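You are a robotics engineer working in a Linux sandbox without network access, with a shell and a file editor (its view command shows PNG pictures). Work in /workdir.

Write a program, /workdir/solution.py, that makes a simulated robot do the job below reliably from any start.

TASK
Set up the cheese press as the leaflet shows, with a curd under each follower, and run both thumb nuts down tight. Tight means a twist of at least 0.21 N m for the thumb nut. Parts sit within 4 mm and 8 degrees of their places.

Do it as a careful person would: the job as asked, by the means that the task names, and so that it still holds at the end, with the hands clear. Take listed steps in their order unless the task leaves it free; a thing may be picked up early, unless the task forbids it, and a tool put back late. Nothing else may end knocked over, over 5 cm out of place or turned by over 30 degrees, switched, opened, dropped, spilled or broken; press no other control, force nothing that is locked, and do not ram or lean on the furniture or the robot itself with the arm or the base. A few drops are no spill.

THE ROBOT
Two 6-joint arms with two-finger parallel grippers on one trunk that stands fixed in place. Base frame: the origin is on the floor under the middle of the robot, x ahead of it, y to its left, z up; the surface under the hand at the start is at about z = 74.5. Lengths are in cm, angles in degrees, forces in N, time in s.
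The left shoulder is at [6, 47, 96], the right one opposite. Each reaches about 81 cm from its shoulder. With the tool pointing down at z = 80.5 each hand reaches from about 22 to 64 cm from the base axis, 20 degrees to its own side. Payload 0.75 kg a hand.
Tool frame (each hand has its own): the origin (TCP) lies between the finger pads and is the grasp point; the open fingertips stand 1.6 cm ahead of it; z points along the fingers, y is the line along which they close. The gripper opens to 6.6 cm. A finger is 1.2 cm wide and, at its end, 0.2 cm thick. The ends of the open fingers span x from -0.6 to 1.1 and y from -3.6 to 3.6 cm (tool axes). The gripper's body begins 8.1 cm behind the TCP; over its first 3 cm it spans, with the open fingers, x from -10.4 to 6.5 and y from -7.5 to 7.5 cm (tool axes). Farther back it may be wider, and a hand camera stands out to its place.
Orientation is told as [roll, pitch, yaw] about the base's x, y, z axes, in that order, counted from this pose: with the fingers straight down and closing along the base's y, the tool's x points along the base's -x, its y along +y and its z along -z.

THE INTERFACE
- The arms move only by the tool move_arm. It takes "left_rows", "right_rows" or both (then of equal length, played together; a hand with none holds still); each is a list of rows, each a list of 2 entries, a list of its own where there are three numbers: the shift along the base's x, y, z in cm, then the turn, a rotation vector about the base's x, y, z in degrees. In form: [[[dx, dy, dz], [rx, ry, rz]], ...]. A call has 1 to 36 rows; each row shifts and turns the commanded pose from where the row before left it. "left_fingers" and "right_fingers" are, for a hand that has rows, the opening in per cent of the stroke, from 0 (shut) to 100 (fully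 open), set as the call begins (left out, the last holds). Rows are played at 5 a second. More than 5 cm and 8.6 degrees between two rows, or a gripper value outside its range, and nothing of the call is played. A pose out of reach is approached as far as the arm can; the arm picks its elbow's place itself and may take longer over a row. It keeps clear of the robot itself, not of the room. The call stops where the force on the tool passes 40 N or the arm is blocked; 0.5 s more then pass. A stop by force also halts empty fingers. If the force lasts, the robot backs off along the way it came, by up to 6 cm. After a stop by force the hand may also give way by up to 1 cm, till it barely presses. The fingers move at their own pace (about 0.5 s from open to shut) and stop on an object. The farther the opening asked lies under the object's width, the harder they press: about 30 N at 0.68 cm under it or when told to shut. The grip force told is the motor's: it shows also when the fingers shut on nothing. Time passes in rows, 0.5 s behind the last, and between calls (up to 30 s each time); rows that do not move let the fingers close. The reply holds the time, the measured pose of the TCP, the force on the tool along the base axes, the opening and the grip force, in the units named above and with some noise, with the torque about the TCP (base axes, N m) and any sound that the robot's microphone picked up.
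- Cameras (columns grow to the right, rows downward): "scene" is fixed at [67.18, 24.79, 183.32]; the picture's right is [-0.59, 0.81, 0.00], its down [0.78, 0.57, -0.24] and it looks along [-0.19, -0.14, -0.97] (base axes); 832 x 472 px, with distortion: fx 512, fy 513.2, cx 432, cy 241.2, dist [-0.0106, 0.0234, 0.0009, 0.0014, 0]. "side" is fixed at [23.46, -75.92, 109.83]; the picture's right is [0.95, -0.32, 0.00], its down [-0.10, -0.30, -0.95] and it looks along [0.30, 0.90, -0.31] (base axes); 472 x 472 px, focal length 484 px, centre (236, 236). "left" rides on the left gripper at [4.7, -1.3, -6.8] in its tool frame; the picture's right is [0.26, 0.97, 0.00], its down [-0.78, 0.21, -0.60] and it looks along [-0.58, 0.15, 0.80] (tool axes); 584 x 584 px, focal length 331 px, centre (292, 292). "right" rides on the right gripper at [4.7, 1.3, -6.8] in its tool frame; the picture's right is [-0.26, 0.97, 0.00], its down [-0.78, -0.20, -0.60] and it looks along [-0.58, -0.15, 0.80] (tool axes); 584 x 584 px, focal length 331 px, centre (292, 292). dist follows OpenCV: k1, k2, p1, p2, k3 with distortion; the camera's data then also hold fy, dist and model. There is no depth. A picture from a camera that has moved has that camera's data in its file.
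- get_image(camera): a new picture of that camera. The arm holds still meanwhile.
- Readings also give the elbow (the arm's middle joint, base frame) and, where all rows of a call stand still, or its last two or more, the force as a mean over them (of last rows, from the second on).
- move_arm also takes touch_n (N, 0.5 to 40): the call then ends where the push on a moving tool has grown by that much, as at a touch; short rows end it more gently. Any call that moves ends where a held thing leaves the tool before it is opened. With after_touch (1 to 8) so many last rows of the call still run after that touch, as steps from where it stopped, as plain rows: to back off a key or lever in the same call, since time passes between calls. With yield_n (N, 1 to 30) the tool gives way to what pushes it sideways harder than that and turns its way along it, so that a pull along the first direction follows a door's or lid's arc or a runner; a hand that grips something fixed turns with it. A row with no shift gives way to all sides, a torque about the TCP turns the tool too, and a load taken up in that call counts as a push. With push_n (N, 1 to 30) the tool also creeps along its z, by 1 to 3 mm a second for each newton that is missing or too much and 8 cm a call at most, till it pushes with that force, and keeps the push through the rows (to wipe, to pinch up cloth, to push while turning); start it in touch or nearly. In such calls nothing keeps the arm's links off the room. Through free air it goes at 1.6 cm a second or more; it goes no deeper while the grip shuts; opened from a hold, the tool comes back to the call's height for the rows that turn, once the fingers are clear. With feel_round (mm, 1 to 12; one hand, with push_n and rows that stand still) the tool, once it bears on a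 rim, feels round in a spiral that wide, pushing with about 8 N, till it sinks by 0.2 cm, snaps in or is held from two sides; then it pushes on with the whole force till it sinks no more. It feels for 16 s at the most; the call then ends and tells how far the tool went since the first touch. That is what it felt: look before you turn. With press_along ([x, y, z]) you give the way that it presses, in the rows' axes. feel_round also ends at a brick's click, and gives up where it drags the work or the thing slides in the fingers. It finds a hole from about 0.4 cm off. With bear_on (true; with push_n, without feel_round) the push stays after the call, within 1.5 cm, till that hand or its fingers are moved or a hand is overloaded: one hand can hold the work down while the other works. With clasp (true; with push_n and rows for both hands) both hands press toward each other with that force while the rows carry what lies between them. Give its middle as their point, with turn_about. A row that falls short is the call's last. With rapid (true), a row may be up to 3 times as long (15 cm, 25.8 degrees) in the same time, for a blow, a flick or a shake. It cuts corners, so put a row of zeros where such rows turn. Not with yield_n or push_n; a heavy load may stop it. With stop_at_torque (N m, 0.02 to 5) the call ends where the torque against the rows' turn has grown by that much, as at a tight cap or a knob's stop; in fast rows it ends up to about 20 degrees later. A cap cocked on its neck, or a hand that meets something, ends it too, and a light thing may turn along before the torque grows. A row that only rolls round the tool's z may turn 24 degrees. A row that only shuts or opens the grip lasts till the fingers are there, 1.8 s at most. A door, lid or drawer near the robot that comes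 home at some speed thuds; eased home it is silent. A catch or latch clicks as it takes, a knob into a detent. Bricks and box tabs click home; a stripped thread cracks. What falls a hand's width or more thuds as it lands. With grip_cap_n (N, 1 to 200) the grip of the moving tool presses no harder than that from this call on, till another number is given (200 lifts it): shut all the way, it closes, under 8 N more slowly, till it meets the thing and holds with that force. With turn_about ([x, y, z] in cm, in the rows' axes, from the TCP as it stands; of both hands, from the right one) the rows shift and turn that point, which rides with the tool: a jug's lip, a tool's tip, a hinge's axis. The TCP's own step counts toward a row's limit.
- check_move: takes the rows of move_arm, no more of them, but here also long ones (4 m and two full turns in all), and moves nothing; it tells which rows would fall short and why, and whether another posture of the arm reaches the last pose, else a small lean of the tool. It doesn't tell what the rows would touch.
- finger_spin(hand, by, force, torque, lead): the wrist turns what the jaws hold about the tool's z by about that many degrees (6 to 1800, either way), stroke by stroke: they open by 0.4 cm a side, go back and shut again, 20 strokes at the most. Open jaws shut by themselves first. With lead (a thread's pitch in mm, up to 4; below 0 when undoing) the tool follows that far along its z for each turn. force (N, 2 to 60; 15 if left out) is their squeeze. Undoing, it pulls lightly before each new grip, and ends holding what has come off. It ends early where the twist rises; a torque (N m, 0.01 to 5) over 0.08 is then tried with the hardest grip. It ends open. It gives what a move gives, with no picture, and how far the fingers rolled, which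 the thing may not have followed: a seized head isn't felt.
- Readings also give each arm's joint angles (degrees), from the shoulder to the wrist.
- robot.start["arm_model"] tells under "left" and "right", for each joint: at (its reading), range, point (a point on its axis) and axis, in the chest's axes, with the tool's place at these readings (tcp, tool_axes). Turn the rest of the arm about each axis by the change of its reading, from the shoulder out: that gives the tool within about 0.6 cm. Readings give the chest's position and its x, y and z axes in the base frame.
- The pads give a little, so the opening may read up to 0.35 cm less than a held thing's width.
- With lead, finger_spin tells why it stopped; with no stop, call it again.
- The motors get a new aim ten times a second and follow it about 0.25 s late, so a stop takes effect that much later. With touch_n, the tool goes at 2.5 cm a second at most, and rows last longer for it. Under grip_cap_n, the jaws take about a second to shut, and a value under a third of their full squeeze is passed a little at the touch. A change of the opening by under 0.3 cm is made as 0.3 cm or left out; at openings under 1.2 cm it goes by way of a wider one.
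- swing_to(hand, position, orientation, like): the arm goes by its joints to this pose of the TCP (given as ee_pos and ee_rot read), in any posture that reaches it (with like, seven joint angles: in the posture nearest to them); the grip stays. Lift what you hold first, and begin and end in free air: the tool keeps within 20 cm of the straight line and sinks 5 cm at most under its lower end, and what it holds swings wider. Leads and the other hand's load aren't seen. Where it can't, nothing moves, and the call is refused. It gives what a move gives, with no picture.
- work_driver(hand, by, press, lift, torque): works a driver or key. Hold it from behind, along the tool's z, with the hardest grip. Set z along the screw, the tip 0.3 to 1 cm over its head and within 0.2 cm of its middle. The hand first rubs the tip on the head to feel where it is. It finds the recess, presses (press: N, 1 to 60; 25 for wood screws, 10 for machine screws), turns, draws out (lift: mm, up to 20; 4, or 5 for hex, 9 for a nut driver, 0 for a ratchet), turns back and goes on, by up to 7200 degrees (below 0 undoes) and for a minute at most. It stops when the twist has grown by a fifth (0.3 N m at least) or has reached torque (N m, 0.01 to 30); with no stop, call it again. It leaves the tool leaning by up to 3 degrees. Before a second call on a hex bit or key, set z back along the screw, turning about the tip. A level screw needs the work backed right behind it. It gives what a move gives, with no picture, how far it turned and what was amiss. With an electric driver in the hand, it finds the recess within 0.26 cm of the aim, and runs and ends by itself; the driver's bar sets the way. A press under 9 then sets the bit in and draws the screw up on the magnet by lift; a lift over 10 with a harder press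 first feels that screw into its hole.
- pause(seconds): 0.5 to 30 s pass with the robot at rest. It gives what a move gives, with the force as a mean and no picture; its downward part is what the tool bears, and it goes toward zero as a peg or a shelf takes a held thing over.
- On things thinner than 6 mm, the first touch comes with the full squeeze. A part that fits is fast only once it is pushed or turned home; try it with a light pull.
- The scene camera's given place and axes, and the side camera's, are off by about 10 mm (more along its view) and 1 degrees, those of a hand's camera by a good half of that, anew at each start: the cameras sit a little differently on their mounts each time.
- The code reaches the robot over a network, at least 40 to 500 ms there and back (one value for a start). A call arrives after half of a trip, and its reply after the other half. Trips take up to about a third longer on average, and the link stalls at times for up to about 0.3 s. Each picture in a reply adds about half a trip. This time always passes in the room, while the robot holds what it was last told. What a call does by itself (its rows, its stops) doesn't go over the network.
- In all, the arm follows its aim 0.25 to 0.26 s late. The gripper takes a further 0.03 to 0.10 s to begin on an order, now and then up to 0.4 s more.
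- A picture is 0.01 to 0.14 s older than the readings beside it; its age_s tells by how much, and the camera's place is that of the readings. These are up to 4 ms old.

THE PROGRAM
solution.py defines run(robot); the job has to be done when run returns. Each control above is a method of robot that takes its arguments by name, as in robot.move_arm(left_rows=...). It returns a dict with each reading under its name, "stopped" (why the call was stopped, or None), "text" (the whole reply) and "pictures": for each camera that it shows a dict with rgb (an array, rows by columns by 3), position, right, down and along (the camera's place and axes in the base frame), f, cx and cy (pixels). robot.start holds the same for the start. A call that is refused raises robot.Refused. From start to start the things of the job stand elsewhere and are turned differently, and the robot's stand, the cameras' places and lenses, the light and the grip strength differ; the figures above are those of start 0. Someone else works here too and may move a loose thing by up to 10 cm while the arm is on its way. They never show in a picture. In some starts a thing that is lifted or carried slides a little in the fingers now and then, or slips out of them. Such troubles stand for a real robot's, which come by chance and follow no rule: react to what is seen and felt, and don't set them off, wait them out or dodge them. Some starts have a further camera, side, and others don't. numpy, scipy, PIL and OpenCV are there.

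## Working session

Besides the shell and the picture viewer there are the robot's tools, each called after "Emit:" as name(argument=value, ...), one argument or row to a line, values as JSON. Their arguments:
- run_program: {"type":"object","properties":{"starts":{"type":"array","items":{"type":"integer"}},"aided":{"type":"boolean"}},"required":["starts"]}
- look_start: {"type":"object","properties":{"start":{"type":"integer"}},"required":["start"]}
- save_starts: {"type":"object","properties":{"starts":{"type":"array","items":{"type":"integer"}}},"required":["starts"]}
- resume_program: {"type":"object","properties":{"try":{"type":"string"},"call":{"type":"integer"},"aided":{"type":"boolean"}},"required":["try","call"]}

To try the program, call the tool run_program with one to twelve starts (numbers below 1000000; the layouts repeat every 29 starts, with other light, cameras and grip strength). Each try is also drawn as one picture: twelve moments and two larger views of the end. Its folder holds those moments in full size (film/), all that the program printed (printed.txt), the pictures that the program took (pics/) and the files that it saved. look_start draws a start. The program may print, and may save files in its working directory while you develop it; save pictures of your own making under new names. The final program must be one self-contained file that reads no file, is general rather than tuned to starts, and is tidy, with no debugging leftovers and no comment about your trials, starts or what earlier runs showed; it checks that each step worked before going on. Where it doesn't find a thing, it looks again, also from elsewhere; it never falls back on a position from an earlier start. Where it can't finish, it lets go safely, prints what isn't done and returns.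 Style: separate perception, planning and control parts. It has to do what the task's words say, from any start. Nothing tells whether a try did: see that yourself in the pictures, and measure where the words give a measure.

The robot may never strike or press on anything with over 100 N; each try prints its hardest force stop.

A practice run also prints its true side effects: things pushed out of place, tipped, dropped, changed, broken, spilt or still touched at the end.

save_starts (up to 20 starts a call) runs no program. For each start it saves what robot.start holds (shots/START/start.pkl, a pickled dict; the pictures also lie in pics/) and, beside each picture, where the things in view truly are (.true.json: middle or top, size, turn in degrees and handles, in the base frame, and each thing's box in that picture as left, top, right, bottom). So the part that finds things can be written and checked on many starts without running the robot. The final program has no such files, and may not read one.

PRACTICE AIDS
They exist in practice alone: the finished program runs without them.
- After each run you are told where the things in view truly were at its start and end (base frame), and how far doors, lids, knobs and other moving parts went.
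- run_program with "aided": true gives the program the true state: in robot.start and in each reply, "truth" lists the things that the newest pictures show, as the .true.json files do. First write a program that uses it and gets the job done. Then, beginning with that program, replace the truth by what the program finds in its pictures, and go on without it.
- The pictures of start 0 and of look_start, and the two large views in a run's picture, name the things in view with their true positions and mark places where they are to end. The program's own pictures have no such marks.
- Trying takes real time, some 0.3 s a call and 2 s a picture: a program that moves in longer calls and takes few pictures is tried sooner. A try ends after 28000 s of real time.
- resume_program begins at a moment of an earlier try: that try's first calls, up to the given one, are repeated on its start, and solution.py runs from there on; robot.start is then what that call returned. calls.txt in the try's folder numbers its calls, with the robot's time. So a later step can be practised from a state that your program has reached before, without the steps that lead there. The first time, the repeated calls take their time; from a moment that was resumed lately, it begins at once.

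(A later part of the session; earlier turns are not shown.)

```bash
cd /workdir && cat src/25_fit.py src/30_search.py
```

```text
class Thing:
    """A part of some kind at a pose."""

    def __init__(self, kind, pose):
        self.kind, self.shape, self.pose = kind, kind.shape, pose

    @property
    def middle(self):
        return self.pose(self.shape.middle)

    def distance(self, points):
        return self.shape.distance(self.pose.local(points))

    def gap(self, other):
        """How far apart two things are; negative if they cut into each other."""
        return min(a.distance(b.pose(b.shape.skin)).min() for a, b in ((self, other), (other, self)))

    def hides(self, eye, points, flare=0.0):
        """Which points lie behind this thing for the eye, or within an angle, flare (radians), of its outline."""
        rays = unit(eye - points)
        passing = np.einsum("ni,ni->n", self.middle - points, rays)
        near = np.flatnonzero(norm(points + np.maximum(passing, 0)[:, None] * rays - self.middle) < self.shape.radius)
        hidden = np.zeros(len(points), bool)
        if len(near):
            first = np.maximum(passing[near] - self.shape.radius, 0.12)
            last = np.minimum(passing[near] + self.shape.radius, norm(eye - points[near]))
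            steps = first[:, None] + np.maximum(last - first, 0)[:, None] * np.linspace(0, 1, 28) ** 1.5
            gaps = self.distance(points[near, None] + steps[..., None] * rays[near, None])
            hidden[near] = np.any(gaps < flare * np.minimum(steps, 9) - 0.025, axis=1)
        return hidden


def visible_edges(view, thing, others):
    """The thing's edge points and tangents, in its own frame, that the view shows."""
    points, tangents = thing.shape.edges(thing.pose.local(view.camera.p))
    world = thing.pose(points)
    keep = np.flatnonzero(view.shows(world))
    for blocker in [thing, *others]:
        keep = keep[~blocker.hides(view.camera.p, world[keep], 0.03 * (blocker is not thing))]
    return points[keep], tangents[keep]


def find_edges(view, pixels, tangents, reach):
    """For each pixel, how far along its normal the likeliest edge lies, and how clear it is (0 to 1)."""
    normals = tangents[:, ::-1] * [1, -1]
    offsets = np.arange(-int(2 * reach) - 2, int(2 * reach) + 3)
    line = pixels[:, None] + offsets[:, None] * normals[:, None]
    places = np.concatenate([line + along * tangents[:, None] for along in (-1.3, 0, 1.3)]).astype(np.float32)
    colours = cv2.remap(view.rgb, places, None, cv2.INTER_LINEAR, borderMode=cv2.BORDER_REPLICATE)
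    colours = colours.reshape(3, len(pixels), -1, 3).mean(0, dtype=np.float32)
    slope = norm(colours[:, 2:] - colours[:, :-2])
    before, here, after = slope[:, :-2], slope[:, 1:-1], slope[:, 2:]
    places = offsets[2:-2] + 0.5 * (after - before) / np.maximum(2 * here - before - after, 1e-3)
    clear = np.where((here >= before) & (here >= after), here ** 2 / (here ** 2 + 35.0 ** 2), 0)
    best = np.argmax(clear * np.exp(-0.5 * (np.clip(places, -50, 50) / reach) ** 2), axis=1)
    rows = np.arange(len(pixels))
    return np.where(clear[rows, best] > 0, places[rows, best], 0), clear[rows, best], normals


COMPASS = np.array([rotation(Z * yaw) @ X for yaw in range(0, 180, 30)])


class Guess:
    """A pose that is expected, and how far a point of the part, the pivot, may shift and turn from it along some axes."""

    def __init__(self, pose, shift, turn, pivot, axes=np.eye(3)):
        self.pose, self.pivot, self.doubt = pose, pivot, 2 * np.max(shift)
        self.scale = np.kron(np.eye(2), axes.T) / np.r_[np.ones(3) * shift, np.ones(3) * turn][:, None]

    @classmethod
    def vague(cls, kind, pose, doubt):
        """For a part that may lie anyhow near a pose; the base at least stands flat on the table."""
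        turn = np.degrees(doubt / kind.shape.radius)
        if kind is BASE:
            return cls(level_pose([*pose.p[:2], TABLE_Z], pose.yaw), (doubt, doubt, 0.25), (0.4, 0.4, turn), kind.shape.middle)
        return cls(pose, doubt, turn, kind.shape.middle)

    @classmethod
    def resting(cls, thing, doubt):
        """For a thing that stands where it was seen or put, give or take doubt."""
        turn = min(np.degrees(doubt / 2 / thing.shape.radius), 4)
        tilt = 0.25 if thing.kind is BASE else min(turn, 2)
        return cls(thing.pose, (doubt / 2, doubt / 2, min(doubt / 2, 0.15)), (tilt, tilt, turn), thing.shape.middle)

    @classmethod
    def held(cls, thing, tool):
        """For a thing between the pads, along which it may slide and turn."""
        return cls(thing.pose, (0.15, 0.08, 0.15), (1.5, 2, 1), thing.pose.local(tool.p), tool.R)

    def departure(self, pose):
        return self.scale @ np.r_[pose(self.pivot) - self.pose(self.pivot), rotation_vector(pose.R @ self.pose.R.T)]

    def surprise(self, pose):
        """How much more support a pose needs than the expected one."""
        return min(0.03 * np.log1p(self.departure(pose) ** 2).sum(), 0.28)


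def fit(kind, pose, views, others=(), doubt=0.8, guess=None):
    """Moves a part until its edges lie on those of the pictures.

    doubt is how far off it may be at first. Returns the pose and its support: the share of its
    edges that the pictures bear out, for the direction of edges where that is least. With a
    guess, which draws the part toward it, a direction without any edges does not count.
    """
    prior = guess or Guess.vague(kind, pose, 2 * doubt + 0.4)
    reaches = np.geomspace(doubt, 0.03, 4 + int(2.2 * np.log2(doubt / 0.03)))
    for step, reach in enumerate(reaches):
        if step % 4 == 0:
            seen = [(view, *visible_edges(view, Thing(kind, pose), others)) for view in views]
            seen = [entry for entry in seen if len(entry[1]) > 3]
        if not seen:
            return pose, 0.0
        pivot, slopes, misses, weights, agree = pose(prior.pivot), [], [], [], []
        for view, points, tangents in seen:
            world = pose(points)
            pixels, *nudged = view.project(world + 0.01 * np.r_[[0 * X], np.eye(3)][:, None])
            gradient = (np.stack(nudged, -1) - pixels[..., None]) / 0.01
            pixels_per_cm = view.f[0] / np.median(norm(world - view.camera.p))
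            width = np.clip(reach * pixels_per_cm, 1.0, 14)
            miss, clear, normals = find_edges(view, pixels, unit(np.einsum("nij,nj->ni", gradient, tangents @ pose.R.T)), width)
            push = np.einsum("ni,nij->nj", normals, gradient)
            slopes.append(np.c_[push, np.radians(np.cross(world - pivot, push))] / width)
            misses.append(miss / width)
            weights.append(clear)
            agree.append(clear * np.exp(-0.5 * (miss / max(1.2, 0.04 * pixels_per_cm)) ** 2))
        slopes, misses, weights, agree = np.vstack(slopes), *map(np.concatenate, (misses, weights, agree))
        stiffness, change = (1 + len(misses) / 25) * prior.scale.T, np.zeros(6)
        for _ in range(3):
            trust = weights / (1 + ((misses - slopes @ change) / 0.7) ** 2) ** 2
            change = np.linalg.solve((slopes.T * trust) @ slopes + stiffness @ prior.scale,
                                     slopes.T @ (trust * misses) - stiffness @ prior.departure(pose))
        pose = pose.turned(change[3:], pivot).shifted(change[:3])
    ways, unseen = (unit(slopes[:, :3]) @ COMPASS.T) ** 4, 0.02 * len(agree) + 2
    return pose, ((agree @ ways + unseen * agree.mean() * bool(guess)) / (ways.sum(0) + unseen)).min()


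def tone(rgb):
    """Colours as red over green, green over blue and brightness, all as logarithms."""
    return np.log(rgb.astype(np.float32) + 8) @ np.float32([[1, 0, 1 / 3], [-1, 1, 1 / 3], [0, -1, 1 / 3]])


def trust_map(view):
    """For each pixel, how well it shows the table: 0 behind the fingers and far away."""
    pixels = np.stack(np.meshgrid(*[(np.arange(73) + 0.5) * side / 73 for side in view.size]), -1).reshape(-1, 2)
    rays = unit(np.c_[(pixels - view.centre) / view.f, np.ones(len(pixels))]) @ view.camera.R.T
    trust = np.clip(2.5 * (-rays[:, 2] - 0.4), 0, 1) * ~view.behind_fingers(view.camera.p + 30 * rays)
    trust = cv2.erode(np.float32(trust).reshape(73, 73), np.ones((3, 3)))
    return cv2.resize(trust, view.rgb.shape[1::-1])


class Relief:
    """The edges and tones of many views, gathered in layers of cells over the table.

    Only what truly lies in a cell looks alike from all sides, so only that adds up there.
    """

    CELL, LAYER, LAYERS = 0.25, 0.5, 17
    CORNER, SIZE = vec(16, -68, TABLE_Z), (264, 544)

    def __init__(self, views):
        sums = np.zeros((self.LAYERS, *self.SIZE[::-1], 6), np.float32)
        for view in views:
            image = np.dstack([cv2.GaussianBlur(view.rgb.astype(np.float32), (0, 0), 1.1), trust_map(view)])
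            for k, layer in enumerate(sums):
                flat = view.flatten(image, self.CORNER + Z * k * self.LAYER, self.CELL, self.SIZE)
                trust = cv2.erode(flat[..., 3], np.ones((3, 3)))
                left, top, width, height = cv2.boundingRect(np.uint8(trust > 0))
                if width > 2 and height > 2:
                    window = np.s_[top:top + height, left:left + width]
                    layer[window] += self.evidence(flat[window][..., :3]) * trust[window][..., None]
        self.seen = sums[2, ..., 5].copy()
        self.tones = sums[..., 2:5] / (sums[..., 5:] + 1e-6)
        self.edges = np.array([[cv2.GaussianBlur(layer[..., i] / (layer[..., 5] + 0.7), (0, 0), 0.7) for i in (0, 1)] for layer in sums])

    @staticmethod
    def evidence(rgb):
        """For each cell: its edge as cosine and sine of twice its direction, its tone, and 1."""
        seamless = cv2.morphologyEx(rgb, cv2.MORPH_CLOSE, np.ones((3, 3)))
        dx, dy = (cv2.Sobel(seamless, -1, *order, scale=0.25) for order in ((1, 0), (0, 1)))
        xx, yy, xy = (np.einsum("...c,...c->...", a, b) for a, b in ((dx, dx), (dy, dy), (dx, dy)))
        strength = xx + yy + 25.0 ** 2
        return np.dstack([(yy - xx) / strength, -2 * xy / strength, tone(rgb), np.ones_like(xx)])

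    def table(self):
        """The outline of the table's top, as far as its tone is seen."""
        tones, seen = cv2.blur(self.tones[0], (7, 7)), self.seen > 0.7
        usual = np.median(tones[seen & (tones[..., 0] > np.median(tones[seen][:, 0]))], axis=0)
        alike = cv2.morphologyEx(np.uint8(seen & (norm((tones - usual) / (0.17, 0.22, 0.6)) < 1)), cv2.MORPH_OPEN, np.ones((9, 9)))
        _, patch_of, sizes, _ = cv2.connectedComponentsWithStats(alike)
        large = sizes[:, cv2.CC_STAT_AREA] > 0.25 * sizes[1:, cv2.CC_STAT_AREA].max()
        return ConvexHull(np.argwhere(large[patch_of] & (alike > 0))[:, ::-1] * self.CELL + self.CORNER[:2])

    def outline_scores(self, kind, pose):
        """For each cell, how well the edges agree with a part at pose, shifted there.

        Edges along it and across it must both agree, so that the table's seams cannot pass for a part.
        """
        eye = Z * (TABLE_Z + 200)
        points, tangents = kind.shape.edges(pose.local(eye))
        points, tangents = pose(points), tangents @ pose.R.T
        keep = np.flatnonzero(~Thing(kind, pose).hides(eye, points) & (points[:, 2] < TABLE_Z + self.LAYER * (self.LAYERS - 1)))
        cells = np.rint((points - Z * TABLE_Z) / (self.CELL, self.CELL, self.LAYER)).astype(int)
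        lengthwise = np.abs(tangents[keep] @ pose.R[:, 0]) > 0.7
        (width, height), scores = self.SIZE, np.zeros((2, *self.SIZE[::-1]), np.float32)
        for score, group in zip(scores, (keep[lengthwise], keep[~lengthwise])):
            group = group[::len(group) // 45 + 1]
            for (i, j, k), (x, y, _) in zip(cells[group], tangents[group].tolist()):
                edges = self.edges[max(k, 0), :, max(j, 0):height + min(j, 0), max(i, 0):width + min(i, 0)]
                score[max(-j, 0):height + min(-j, 0), max(-i, 0):width + min(-i, 0)] += (x * x - y * y) * edges[0] + 2 * x * y * edges[1]
            score /= len(group) + 1
        return 0.75 * scores.min(0) + 0.25 * scores.max(0)

    def darkness(self, kind, pose, layer):
        """For each cell, how much darker than its surroundings a part at pose would be there."""
        cells = np.int32(np.rint(pose(kind.shape.skin)[:, :2] / self.CELL))
        half = np.abs(cells).max() + 7
        inside = cv2.fillConvexPoly(np.zeros((2 * half + 1,) * 2, np.float32), cv2.convexHull(cells + half), 1)
        round_it = cv2.dilate(inside, np.ones((13, 13))) - cv2.dilate(inside, np.ones((3, 3)))
        return cv2.filter2D(self.tones[layer, ..., 2], -1, round_it / round_it.sum() - inside / inside.sum())

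    def holes(self, pose):
        """For each cell, how clearly both holes of a bar at pose would show there as dark spots."""
        brightness = self.tones[int((pose.p[2] + BAR.shape.height - TABLE_Z) / self.LAYER + 0.5), ..., 2]
        spots = cv2.dilate(cv2.blur(brightness, (9, 9)) - cv2.blur(brightness, (3, 3)), np.ones((3, 3))) * (self.seen > 2)
        step = np.rint(ROD_X * pose.R[:2, 0] / self.CELL).astype(int)
        return np.clip(np.minimum(*(np.roll(spots, end * step, (1, 0)) for end in ENDS)), 0, 0.5)

    def proposals(self, kind, known):
        """Poses for a part of this kind at different places, away from the known things, the likeliest first."""
        taken = np.zeros(self.SIZE[::-1], np.uint8)
        for thing in known:
            if thing.kind is not BOARD or kind is BOARD:
                cells = (thing.pose(thing.shape.skin) - self.CORNER)[:, :2] / self.CELL
                cv2.fillConvexPoly(taken, cv2.convexHull(np.int32(cells)), 1)
        barred = cv2.dilate(taken, np.ones((7, 7))) + 0.15 * np.maximum(2 - self.seen, 0)
        best, which = np.full(taken.shape, -9, np.float32), np.zeros(taken.shape, int)
        poses, penalties = kind.resting_poses(), {}
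        for k, pose in enumerate(poses):
            layer = int((pose(kind.core)[2] - TABLE_Z) / self.LAYER + 0.5)
            if layer not in penalties:
                misses = norm((cv2.blur(self.tones[layer], (5, 5)) - np.float32(kind.tone)) / np.float32(kind.spread))
                penalties[layer] = 0.02 * np.minimum(misses, 5) ** 2 + barred
            scores = self.outline_scores(kind, pose) - penalties[layer] - 0.03 * (pose.tilt > 10)
            if kind in (BAR, SPRING, NUT):
                scores += 0.6 * np.minimum(self.darkness(kind, pose, layer), 0.5)
            if kind is BAR:
                scores += 0.4 * self.holes(pose)
            which[scores > best] = k
            best = np.maximum(best, scores)
        while True:
            _, score, _, cell = cv2.minMaxLoc(best)
            if score < -0.1:
                return
            yield poses[which[cell[::-1]]].shifted(self.CORNER * (1, 1, 0) + self.CELL * vec(*cell, 0))
            cv2.circle(best, cell, 8, -9, -1)


GLIMPSED, SEEN, SURE = 0.2, 0.3, 0.45


def best_views(views, thing, count=6):
    """The views that show most of a thing from nearest."""
    points = thing.pose(thing.shape.skin[::len(thing.shape.skin) // 25 + 1])
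    worth = [view.shows(points).mean() / norm(view.camera.p - thing.middle) for view in views]
    return [views[i] for i in np.argsort(worth)[::-1][:count] if worth[i] > 0.3 * max(worth)]


def polish(kind, pose, views, others, doubt=0.6, patience=10, guess=None):
    """Fits a part from a pose and from many round it, since edges that lie close can mislead a fit."""
    def worth(entry):
        return entry[1] - (guess.surprise(entry[0]) if guess else 0)

    best = fit(kind, pose, views, others, doubt, guess)
    x, y, z = extent = np.ptp(kind.shape.skin, axis=0)
    turn, shift = np.minimum(16, 100 / vec(max(y, z), max(x, z), max(x, y))), np.where(extent >= extent.max(), 0.7, 0.35)
    dice, idle = np.random.default_rng(len(views)), 0
    while idle < (patience if best[1] > 0.62 else 2.5 * patience):
        change = dice.normal(0, [*shift, *turn]) * (dice.random(6) < 0.55) * (0.4 if guess else 1.2)
        start = best[0] @ Pose(change[:3]).turned(change[3:], kind.shape.middle)
        trial = fit(kind, start, views, others, 0.15 if guess else 0.5, guess)
        idle = 0 if worth(trial) > worth(best) + 0.02 else idle + 1
        best = max(best, trial, key=worth)
    return best


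def straighten(kind, pose, support, views, others):
    """Stands a fitted part level, unless the views clearly tell of a tilt."""
    middle = kind.shape.middle
    if pose.tilt < 15:
        R = swing(pose.axis, Z) @ pose.R
        guess = Guess(Pose(pose(middle) - R @ middle, R), 0.5, (0.2, 0.2, 8), middle)
        straight = polish(kind, guess.pose, views, others, 0.4, 2, guess)
        if straight[1] > support - 0.05:
            return straight[0], min(straight[1], support)
    return pose, support


def plausible(thing, known):
    """Whether a thing rests on the table or on another without cutting into any."""
    gaps = [thing.pose(thing.shape.skin)[:, 2].min() - TABLE_Z, *map(thing.gap, known)]
    return -0.45 < min(gaps) < (1.2 if thing.kind is BAR else 0.7)


def other_ways(kind, pose):
    """Other poses in which a part may lie at the same place."""
    middle = pose(kind.shape.middle)
    if kind.period < OBLONG:
        return [Pose(middle - R @ kind.shape.middle, R) for R in kind.attitudes()]
    leans = np.minimum(22, 140 / np.ptp(kind.shape.skin, axis=0)[[1, 0, 2]])
    poses = [level_pose(pose.p, pose.yaw) @ Pose().turned(leans * (a, b, 0), kind.shape.middle)
             for a in (-1, 0, 1) for b in (-1, 0, 1)]
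    poses = [way.shifted(Z * (TABLE_Z + lift - way(kind.shape.skin)[:, 2].min())) for way in poses for lift in (0, 0.9)]
    return poses + [pose.turned(Z * turn).shifted(aside * pose.R[:, 1]) for aside in (-1.3, 0, 1.3) for turn in (-6, 0, 6)]


def identify(kind, pose, views, known):
    """The thing of this kind that fits the views best near a pose, however it is turned there."""
    thing, loose = Thing(kind, pose), kind not in (BASE, BOARD, LEAFLET)
    views = best_views(views, thing)
    fits = [fit(kind, pose, views, known, 0.7)]
    if loose and fits[0][1] < SURE:
        fits += [fit(kind, way, views, known, 0.7) for way in other_ways(kind, pose)]
    pose, support = max(fits, key=lambda entry: entry[1])
    thing.pose, thing.support = polish(kind, pose, views, known, patience=8 if loose and support > 0.2 else 2)
    if loose and thing.support > SEEN:
        pose, thing.support = straighten(kind, kind.squared(thing.pose), thing.support, views, known)
        thing.pose = kind.squared(pose)
    return thing if thing.support > SEEN and len(views) > 1 and plausible(thing, known) else None


def search(kind, count, views, relief, known):
    """Up to count things of a kind that the views show apart from the known ones."""
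    found = []
    for pose in itertools.islice(relief.proposals(kind, known), count + 7):
        sure = [thing for thing in found if thing.support > SURE]
        if len(sure) >= count:
            break
        if all(thing.distance(pose(kind.shape.middle)) > 1 for thing in sure):
            found += filter(None, [identify(kind, pose, views, known)])
        found.sort(key=lambda thing: -thing.support)
        found = [a for k, a in enumerate(found) if all(norm(a.middle - b.middle) > a.shape.radius for b in found[:k])]
    return found[:count]


def fittings(boards, bar):
    """What is fixed on the boards: the rests on the one by the bar, pins on the other."""
    boards = sorted(boards, key=lambda board: norm(board.middle - bar.middle))
    return [Thing(kind, BOARD.nearest(board.pose, level_pose(0 * Z, -90))) for kind, board in zip((RESTS, PINS), boards)]


def refit(thing, guess, views, others, need, fixed=False):
    """Measures a known thing anew and tells whether it finds the support that it needs.

    Unless it is fixed in the press, it is also sought in poses that the guess does not expect.
    """
    kind = thing.kind
    fits = [polish(kind, guess.pose, views, others, guess.doubt, 3, guess)]
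    if not fixed:
        pose = kind.nearest(polish(kind, guess.pose, views, others, 0.7, 3)[0], guess.pose)
        fits.append(fit(kind, pose, views, others, 0.05, Guess(pose, 0.1, 1, guess.pivot)))
    pose, thing.support = max(fits, key=lambda entry: entry[1] - guess.surprise(entry[0]))
    if thing.support > need:
        thing.pose = pose
    return thing.support > need


def confirm(thing, views, things, need=SEEN):
    """Whether a thing is about where it was."""
    others = [other for other in things if other is not thing]
    return refit(thing, Guess.resting(thing, 0.6), best_views(views, thing), others, need)


def find_base_again(base, views, relief, things):
    """Measures the base, wherever it is now, and returns where it was."""
    before = base.pose
    if not confirm(base, views, things):
        for found in search(BASE, 1, views, relief, []):
            base.pose = BASE.nearest(found.pose, before)
    return before


def review(scene, seats, views, relief):
    """Brings the parts in the scene and in the seats up to date with the views."""
    seated = [seat.part for seat in seats]
    for thing in [thing for thing in scene.things if thing.kind in KINDS[3:] and thing not in seated]:
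        if not confirm(thing, views, scene.things, SURE):
            scene.things.remove(thing)
    for k, seat in reversed(list(enumerate(seats))[1:]):
        if seat.part and not any(later.covers(seat) for later in seats[k + 1:]):
            if not (confirm(seat.part, views, scene.things) and seat.holds(seat.part)):
                scene.things.remove(seat.part)
                seat.part = None
    for kind in scene.lacks():
        scene.things += search(kind, kind.count - len(scene.of(kind)), views, relief, scene.things)
    for seat in [seat for seat in seats if not seat.part]:
        if not seat.host.part:
            break
        there = Thing(seat.kind, seat.pose)
        if seat.kind in scene.lacks() and confirm(there, views, scene.things, SURE):
            scene.things.append(there)
        seat.part = next(filter(seat.holds, scene.of(seat.kind)), None)
```

```bash
cd /workdir && cat src/50_control.py; cat exp/ctx.sh exp/sum.sh exp/rq.py exp/rp.py exp/lg.py exp/sv.py
```

```text
# ======================================================================================
# CONTROL: the arms, and the skills made of their moves
# ======================================================================================

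class Arm:
    """One arm: what it reads, where it truly is, and the commands that its friction asks for."""

    FRICTION = np.array([(0.17, 0.25, 0.0, 0.2, 0.1, 0.2), (-0.12, -0.7, -0.6, -0.15, -0.15, -0.1)])
    FRICTION_BY_LOAD = np.array([(0, -0.55, 0, 0, 0, 0), (0, -1.85, 0, 0, 0, 0)])
    SHOULDER, ROLL_END = np.eye(6)[1], 160

    def __init__(self, hand, start):
        self.hand = hand
        self.kinematics = Kinematics((6, 47 if hand == "left" else -47, 96))
        self.load = self.hold = None
        self.read(start)
        self.command = self.kinematics.pose(self.told)
        self.eye = HandEye(self.kinematics, self.command.inverse() @ told_camera(start["pictures"][hand]))
        self.friction = self.FRICTION.copy()

    def read(self, reply):
        R = Rotation.from_euler("xyz", reply[self.hand + "_ee_rot"], degrees=True).as_matrix()
        self.opening = reply[self.hand + "_width"]
        self.stand_at(self.kinematics.joints(Pose(reply[self.hand + "_ee_pos"], R @ Hand.DOWN)))

    def stand_at(self, told):
        self.told = told
        if self.load:
            self.load.pose = self.tool @ self.hold.inverse()

    @property
    def tool(self):
        return self.eye.tool(self.told)

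    def leads(self, q):
        """How far the command must be from each joint at q to turn it up, and to turn it down."""
        return self.friction + self.FRICTION_BY_LOAD * Kinematics.leverage(q)

    def resting_leads(self, q):
        """The leads between which the joints stay at q."""
        up, down = self.leads(q)
        return (up + down) / 2 + np.outer(ENDS, np.abs(up - down) / 8)

    def commands(self, path):
        """Commands for a path of joint readings, in which each joint that moves is led by its friction.

        Returns the poses, the joint angles of the last one, and a pose in which the arm then rests.
        """
        lead = np.clip(self.kinematics.joints(self.command) - self.told, *self.resting_leads(self.told))
        poses = []
        for before, q in zip([self.told] + path, path):
            lead = np.select((q - before > 0.01, q - before < -0.01), self.leads(q), lead)
            poses.append(self.kinematics.pose(q + lead))
        return poses, q + lead, self.kinematics.pose(q + np.clip(lead, *self.resting_leads(q)))

    def rows(self, poses):
        rows = []
        for pose in poses:
            shift, turn = pose.p - self.command.p, rotation_vector(pose.R @ self.command.R.T)
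            parts = int(max(norm(shift) / 4.9, norm(turn) / 8.4)) + 1
            rows += [[(shift / parts).tolist(), (turn / parts).tolist()]] * parts
            self.command = pose
        return rows

    def learn_friction(self, before, way, aim):
        """Takes the lag that a free move has left behind its aim as the lead of the next."""
        ways = np.outer((1, -1), way)
        errors, moved = aim - self.told - self.leads(self.told), (self.told - before) * np.sign(way) > 0.1
        self.friction += np.where(ways > 0.01, 0.5, 0.3) * np.sum(errors * (moved & (ways > 0.01)), axis=0)
        self.friction += errors * (~moved & (ways > 0.08) & (errors * way > 0))

    def line(self, goal, step=2.5):
        """Joint readings along a straight way that starts and ends gently."""
        return [self.eye.told_joints(self.tool.toward(goal, share)) for share in eased(span(self.tool, goal) / step)]

    def through(self, stations, step):
        """Joint readings along a route, slowing down at each of its stations."""
        return [a + share * (b - a) for a, b in zip(stations, stations[1:])
                for share in eased(max(span(self.eye.tool(a), self.eye.tool(b)), np.abs(b - a).max() / 2.2) / step)]

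    def miss(self, q, goal, points):
        """How far points of the tool and its attitude are off at q. Up and down count less."""
        tool = self.eye.tool(q)
        sinking = unit(self.eye.tool(q + self.SHOULDER)(points) - tool(points))
        off = tool(points) - goal(points)
        off -= 0.7 * sinking * np.sum(off * sinking, axis=1, keepdims=True)
        return np.r_[off.ravel() / len(points) ** 0.5, 0.025 * rotation_vector(tool.R @ goal.R.T)]

    def nudge(self, goal, points):
        """The step toward a near goal that promises most, given that each joint that moves lands a little off."""
        now = self.miss(self.told, goal, points)
        slopes = np.array([(self.miss(self.told + 0.1 * e, goal, points) - now) / 0.1 for e in np.eye(6)]).T
        options = []
        for chosen in itertools.product((0, 1), repeat=6):
            J = slopes * chosen
            step = -np.linalg.solve(J.T @ J + 1e-4 * np.eye(6), J.T @ now)
            options.append((np.sum((now + J @ step) ** 2) + np.sum((0.11 * J) ** 2) + 2e-4 * sum(chosen), step))
        return min(options, key=lambda option: option[0])[1]


def eased(length):
    """Shares of a way, length steps long at full speed, that starts and ends gently."""
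    shares = np.linspace(0, 1, int(1.25 * length) + 3)[1:]
    return 0.5 * shares + 0.5 * shares ** 2 * (3 - 2 * shares)


class Rig:
    """Both arms and the calls to the robot."""

    STILL = [[0, 0, 0], [0, 0, 0]]

    def __init__(self, robot):
        self.robot, self.reply = robot, robot.start
        self.arms = [Arm(hand, robot.start) for hand in HANDS]
        self.eyes = [arm.eye for arm in self.arms]

    def call(self, name, **arguments):
        self.reply = getattr(self.robot, name)(**arguments)
        for arm in self.arms:
            arm.read(self.reply)
        return self.reply

    def play(self, paths, free=True, **options):
        """Moves arms along paths of joint readings; free says that they end touching nothing."""
        before, aims, rows = {arm: arm.told for arm in paths}, {}, {}
        for arm, path in paths.items():
            poses, aims[arm], resting = arm.commands(path)
            rows[arm] = arm.rows(poses + poses[-1:] * 2 + [resting])
        length = max(len(own) for own in rows.values())
        for first in range(0, length, 36):
            part = {arm.hand + "_rows": (own + [self.STILL] * (length - len(own)))[first:first + 36] for arm, own in rows.items()}
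            stopped = self.call("move_arm", **part, **options)["stopped"]
            if stopped:
                self.anchor(*paths)
                raise Setback(f"a move was {stopped}")
        for arm, path in paths.items() if free else ():
            if np.abs(path[-1] - arm.told).max() > 6:
                self.anchor(arm)
                raise Setback(f"the {arm.hand} arm has not got where it was sent")
            last_leg = path[-1] - ([before[arm]] + path)[max(0, len(path) - 4)]
            arm.learn_friction(before[arm], np.where(last_leg * (path[-1] - before[arm]) > 0, last_leg, 0), aims[arm])

    def anchor(self, *arms):
        """Names the commanded pose outright, as rows only tell its changes and a stop loses track of it."""
        for arm in arms:
            arm.command = arm.kinematics.pose(arm.told + arm.leads(arm.told).mean(0))
            angles = Rotation.from_matrix(arm.command.R @ Hand.DOWN).as_euler("xyz", degrees=True)
            try:
                self.call("swing_to", hand=arm.hand, position=arm.command.p.tolist(), orientation=angles.tolist(),
                          like=self.reply[arm.hand + "_joint angles"])
            except self.robot.Refused:
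                arm.command = arm.kinematics.pose(arm.told)

    def roll(self, arm, by, opening, force=200, pace=23.5, **options):
        """Sets the fingers, then turns the hand about its axis, by pace in a row. Returns the twist against the turn."""
        count, axis = int(abs(by) / pace) + 1, arm.command.axis
        rows = [self.STILL] + [[[0, 0, 0], (axis * by / count).tolist()]] * count
        arm.command = arm.command.turned(axis * by)
        self.call("move_arm", **{arm.hand + "_rows": rows, arm.hand + "_fingers": 100 * opening / Hand.OPEN}, grip_cap_n=force, **options)
        return -np.sign(by) * (axis @ self.reply[arm.hand + "_moment"])

    def move(self, arm, goal, step=2.0, **options):
        self.play({arm: arm.line(goal, step)}, **options)

    def settle(self, arm, goal, points, tolerance):
        """Nudges an arm until points of its tool are where they would be at the goal."""
        for _ in range(6):
            step = arm.nudge(goal, points)
            if norm(arm.miss(arm.told, goal, points)[:-3]) < tolerance or not step.any():
                break
            self.play({arm: [arm.told + step]})

    def press(self, arm, fall):
        """Lowers an arm by its shoulder alone, so that no other joint leaves its place."""
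        rate = arm.tool.p[2] - arm.eye.tool(arm.told + Arm.SHOULDER).p[2]
        self.play({arm: [arm.told + share * fall / rate * Arm.SHOULDER for share in (0.25, 0.5, 0.75, 1)]}, free=False)

    def fingers(self, arms, opening, force=200):
        """Sets the opening of the hands; 0 shuts them with that force."""
        arguments = {arm.hand + "_rows": [self.STILL] for arm in arms}
        arguments.update({arm.hand + "_fingers": float(min(100 * opening / Hand.OPEN, 100)) for arm in arms})
        self.call("move_arm", **arguments, grip_cap_n=force)

    def look(self, arm):
        view = View(self.robot.get_image(camera=arm.hand)["pictures"][arm.hand], arm.eye, arm.opening)
        arm.stand_at(view.joints)
        return view
#!/bin/bash
# exp/ctx.sh RUN N : N lines before each setback
grep -v "stopped: None" /workdir/runs/$1/dev.txt | grep -B${2:-12} SETBACK | sed -E 's/ +/ /g' | cut -c1-170
#!/bin/bash
# exp/sum.sh RUN : the key lines of each dev.txt
for d in /workdir/runs/$1*; do echo "== $d"; grep -E "SETBACK|REACH|PUT |TIGHT|FAILED|real s|Error|calibrate" $d/dev.txt | sed -E 's/ p \[[^]]*\]//; s/ +/ /g' | cut -c1-${2:-110}; done
"""python exp/rq.py RUN:i RUN:if ...  overlays from several runs (f = full picture, z = zoom on the first rod top)"""
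from rp import *
ims=[]; C={}
for a in sys.argv[1:]:
    r,i=a.split(':'); F=C.setdefault(r,fits(r))
    kind,p0,p1,V,others,doubt,axis=get(r,int(i.strip('fz')),F); v=V[-1]
    if i.endswith('z'):
        c=min((p1([e*ROD_X,0,ROD_TOP]) for e in ENDS),key=lambda p:norm(p-v.tool.p))
        pts=[v.project(p(visible_edges(v,Thing(kind,p),others)[0])) for p in (p1,)]
        im=crop(v,c,2.5,496,np.vstack(pts),[(255,0,0)]*len(pts[0]))
    elif i.endswith('f') or kind.shape.radius>8: im=full(v,[Thing(kind,p1),Thing(kind,p0)],others,.85)
    else:
        pts=[v.project(p(visible_edges(v,Thing(kind,p),others)[0])) for p in (p1,p0)]
        im=crop(v,p1(kind.shape.middle),kind.shape.radius*1.5,496,np.vstack(pts),[(255,0,0)]*len(pts[0])+[(0,255,0)]*len(pts[1]))
    cv2.putText(im,'%s %s'%(a[-9:],kind.name),(5,20),0,.6,(255,255,0),2); ims.append(im)
sheet(ims,3)
from ds import *
import S,glob
def _reg():
    reg={k:v for k,v in vars(S).items() if isinstance(v,(Kind,type)) and not k.startswith('_')}
    reg.update({k+'.shape':v.shape for k,v in reg.items() if isinstance(v,Kind)}); reg['SPY']=reg['REFUSED']=None
    return reg
def unp(f):
    reg=_reg()
    class U(pickle.Unpickler):
        def persistent_load(s,k): return reg[k]
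    return U(open(f,'rb')).load()
def rdir(r): return glob.glob('/workdir/runs/%s*'%r)[0] if not r.startswith('/') else r
_order={}
def fill(r,v):
    if v.rgb is None:
        d=rdir(r)
        if d not in _order:
            log=pickle.load(open(d+'/log.pkl','rb'))[1]; idx=[i+1 for i,c in enumerate(log) if c[0]=='get_image']
            files=[f for f in sorted(glob.glob(d+'/pics/*.png'),key=lambda f:int(f.split('/')[-1].split('_')[0])) if not f.split('/')[-1].startswith('000')]
            _order[d]=dict(zip(idx,files[-len(idx):]))
        v.rgb=cv2.imread(_order[d][v.index])[...,::-1].copy()
    return v
def fits(r): return unp(rdir(r)+'/fits.pkl')
def get(r,i,F=None):
    kind,p0,p1,V,others,doubt,axis=(F or fits(r))[i]
    return kind,p0,p1,[fill(r,v) for v in V],others,doubt,axis
def full(v,things,others=(),scale=1.0):
    im=cv2.resize(v.rgb,None,fx=scale,fy=scale,interpolation=cv2.INTER_CUBIC)
    for t,c in zip(things,((255,0,0),(0,255,0),(0,128,255))):
        for q in (v.project(t.pose(visible_edges(v,t,others)[0]))+.5)*scale-.5: cv2.circle(im,(int(q[0]*16),int(q[1]*16)),14,c,-1,cv2.LINE_AA,4)
    return im[::-1,::-1].copy()
if __name__=='__main__':
    r=sys.argv[1]; F=fits(r); ims=[]
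    for a in sys.argv[2:]:
        kind,p0,p1,V,others,doubt,axis=get(r,int(a.strip('f')),F); v=V[-1]
        if a.endswith('f') or kind.shape.radius>8: im=full(v,[Thing(kind,p1),Thing(kind,p0)],others,.85)
        else:
            pts=[v.project(p(visible_edges(v,Thing(kind,p),others)[0])) for p in (p1,p0)]
            im=crop(v,p1(kind.shape.middle),kind.shape.radius*1.5,496,np.vstack(pts),[(255,0,0)]*len(pts[0])+[(0,255,0)]*len(pts[1]))
        cv2.putText(im,'%s %s'%(a,kind.name),(5,20),0,.6,(255,255,0),2); ims.append(im)
    sheet(ims,3)
"""python exp/lg.py RUN a b hand : readings of calls a..b"""
import pickle,sys,numpy as np
np.set_printoptions(precision=2,suppress=True,linewidth=200)
st,log=pickle.load(open('/workdir/runs/%s/log.pkl'%sys.argv[1],'rb')); h=sys.argv[4]
for i in range(int(sys.argv[2]),min(int(sys.argv[3]),len(log))+1):
    n,k,o=log[i-1]
    tr=[(t['name'][-5:],t.get('middle')) for t in o.get('truth') or [] if len(sys.argv)>5 and sys.argv[5] in t['name']]
    if n=='get_image':
        if tr: print(i,'pic',tr)
        continue
    r=k.get(h+'_rows'); s=np.sum(r,0) if r else np.zeros((2,3))
    print(i,n[:5],len(r or []),'d',s[0],s[1].round(0),'fing',k.get(h+'_fingers') and round(k[h+'_fingers']),'p',o[h+'_ee_pos'],'rot',o[h+'_ee_rot'],'w',o[h+'_width'],'F',o[h+'_contact_force'],(o.get('stopped') or '')[:40])
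from rp import *
def survey(r,k=0):
    f=sorted(glob.glob(rdir(r)+'/survey_*.pkl'),key=lambda f:int(f.split('_')[-1][:-4]))[k]
    return [fill(r,v) for v in unp(f)]
def true_things(r):
    s=int(rdir(r).split('start')[-1]); st,log=pickle.load(open(rdir(r)+'/log.pkl','rb')); out={}
    for rep in [st]+[c[2] for c in log[:41]]:
        for t in rep.get('truth') or []:
            n=t['name']
            if n in SH: out[(n,tuple(np.round(t.get('centre',t.get('middle')),0)))]=t
    return list(out.values())
if __name__=='__main__':
    r=sys.argv[1]; V=survey(r); T=true_things(r)
    t=[t for t in T if t['name']=='press bar'][0]; print(t)
    th=Thing(BAR,tpose(t)); B=best_views(V,th)
    for s in (0,):
        p,sup=fit(BAR,th.pose,B,[],0.7); print(p.p,p.tilt,sup); p,sup=polish(BAR,p,B,[]); print(p.p,p.tilt,sup)
    sheet([overlay(v,Thing(BAR,p),size=496) for v in B],3)
```

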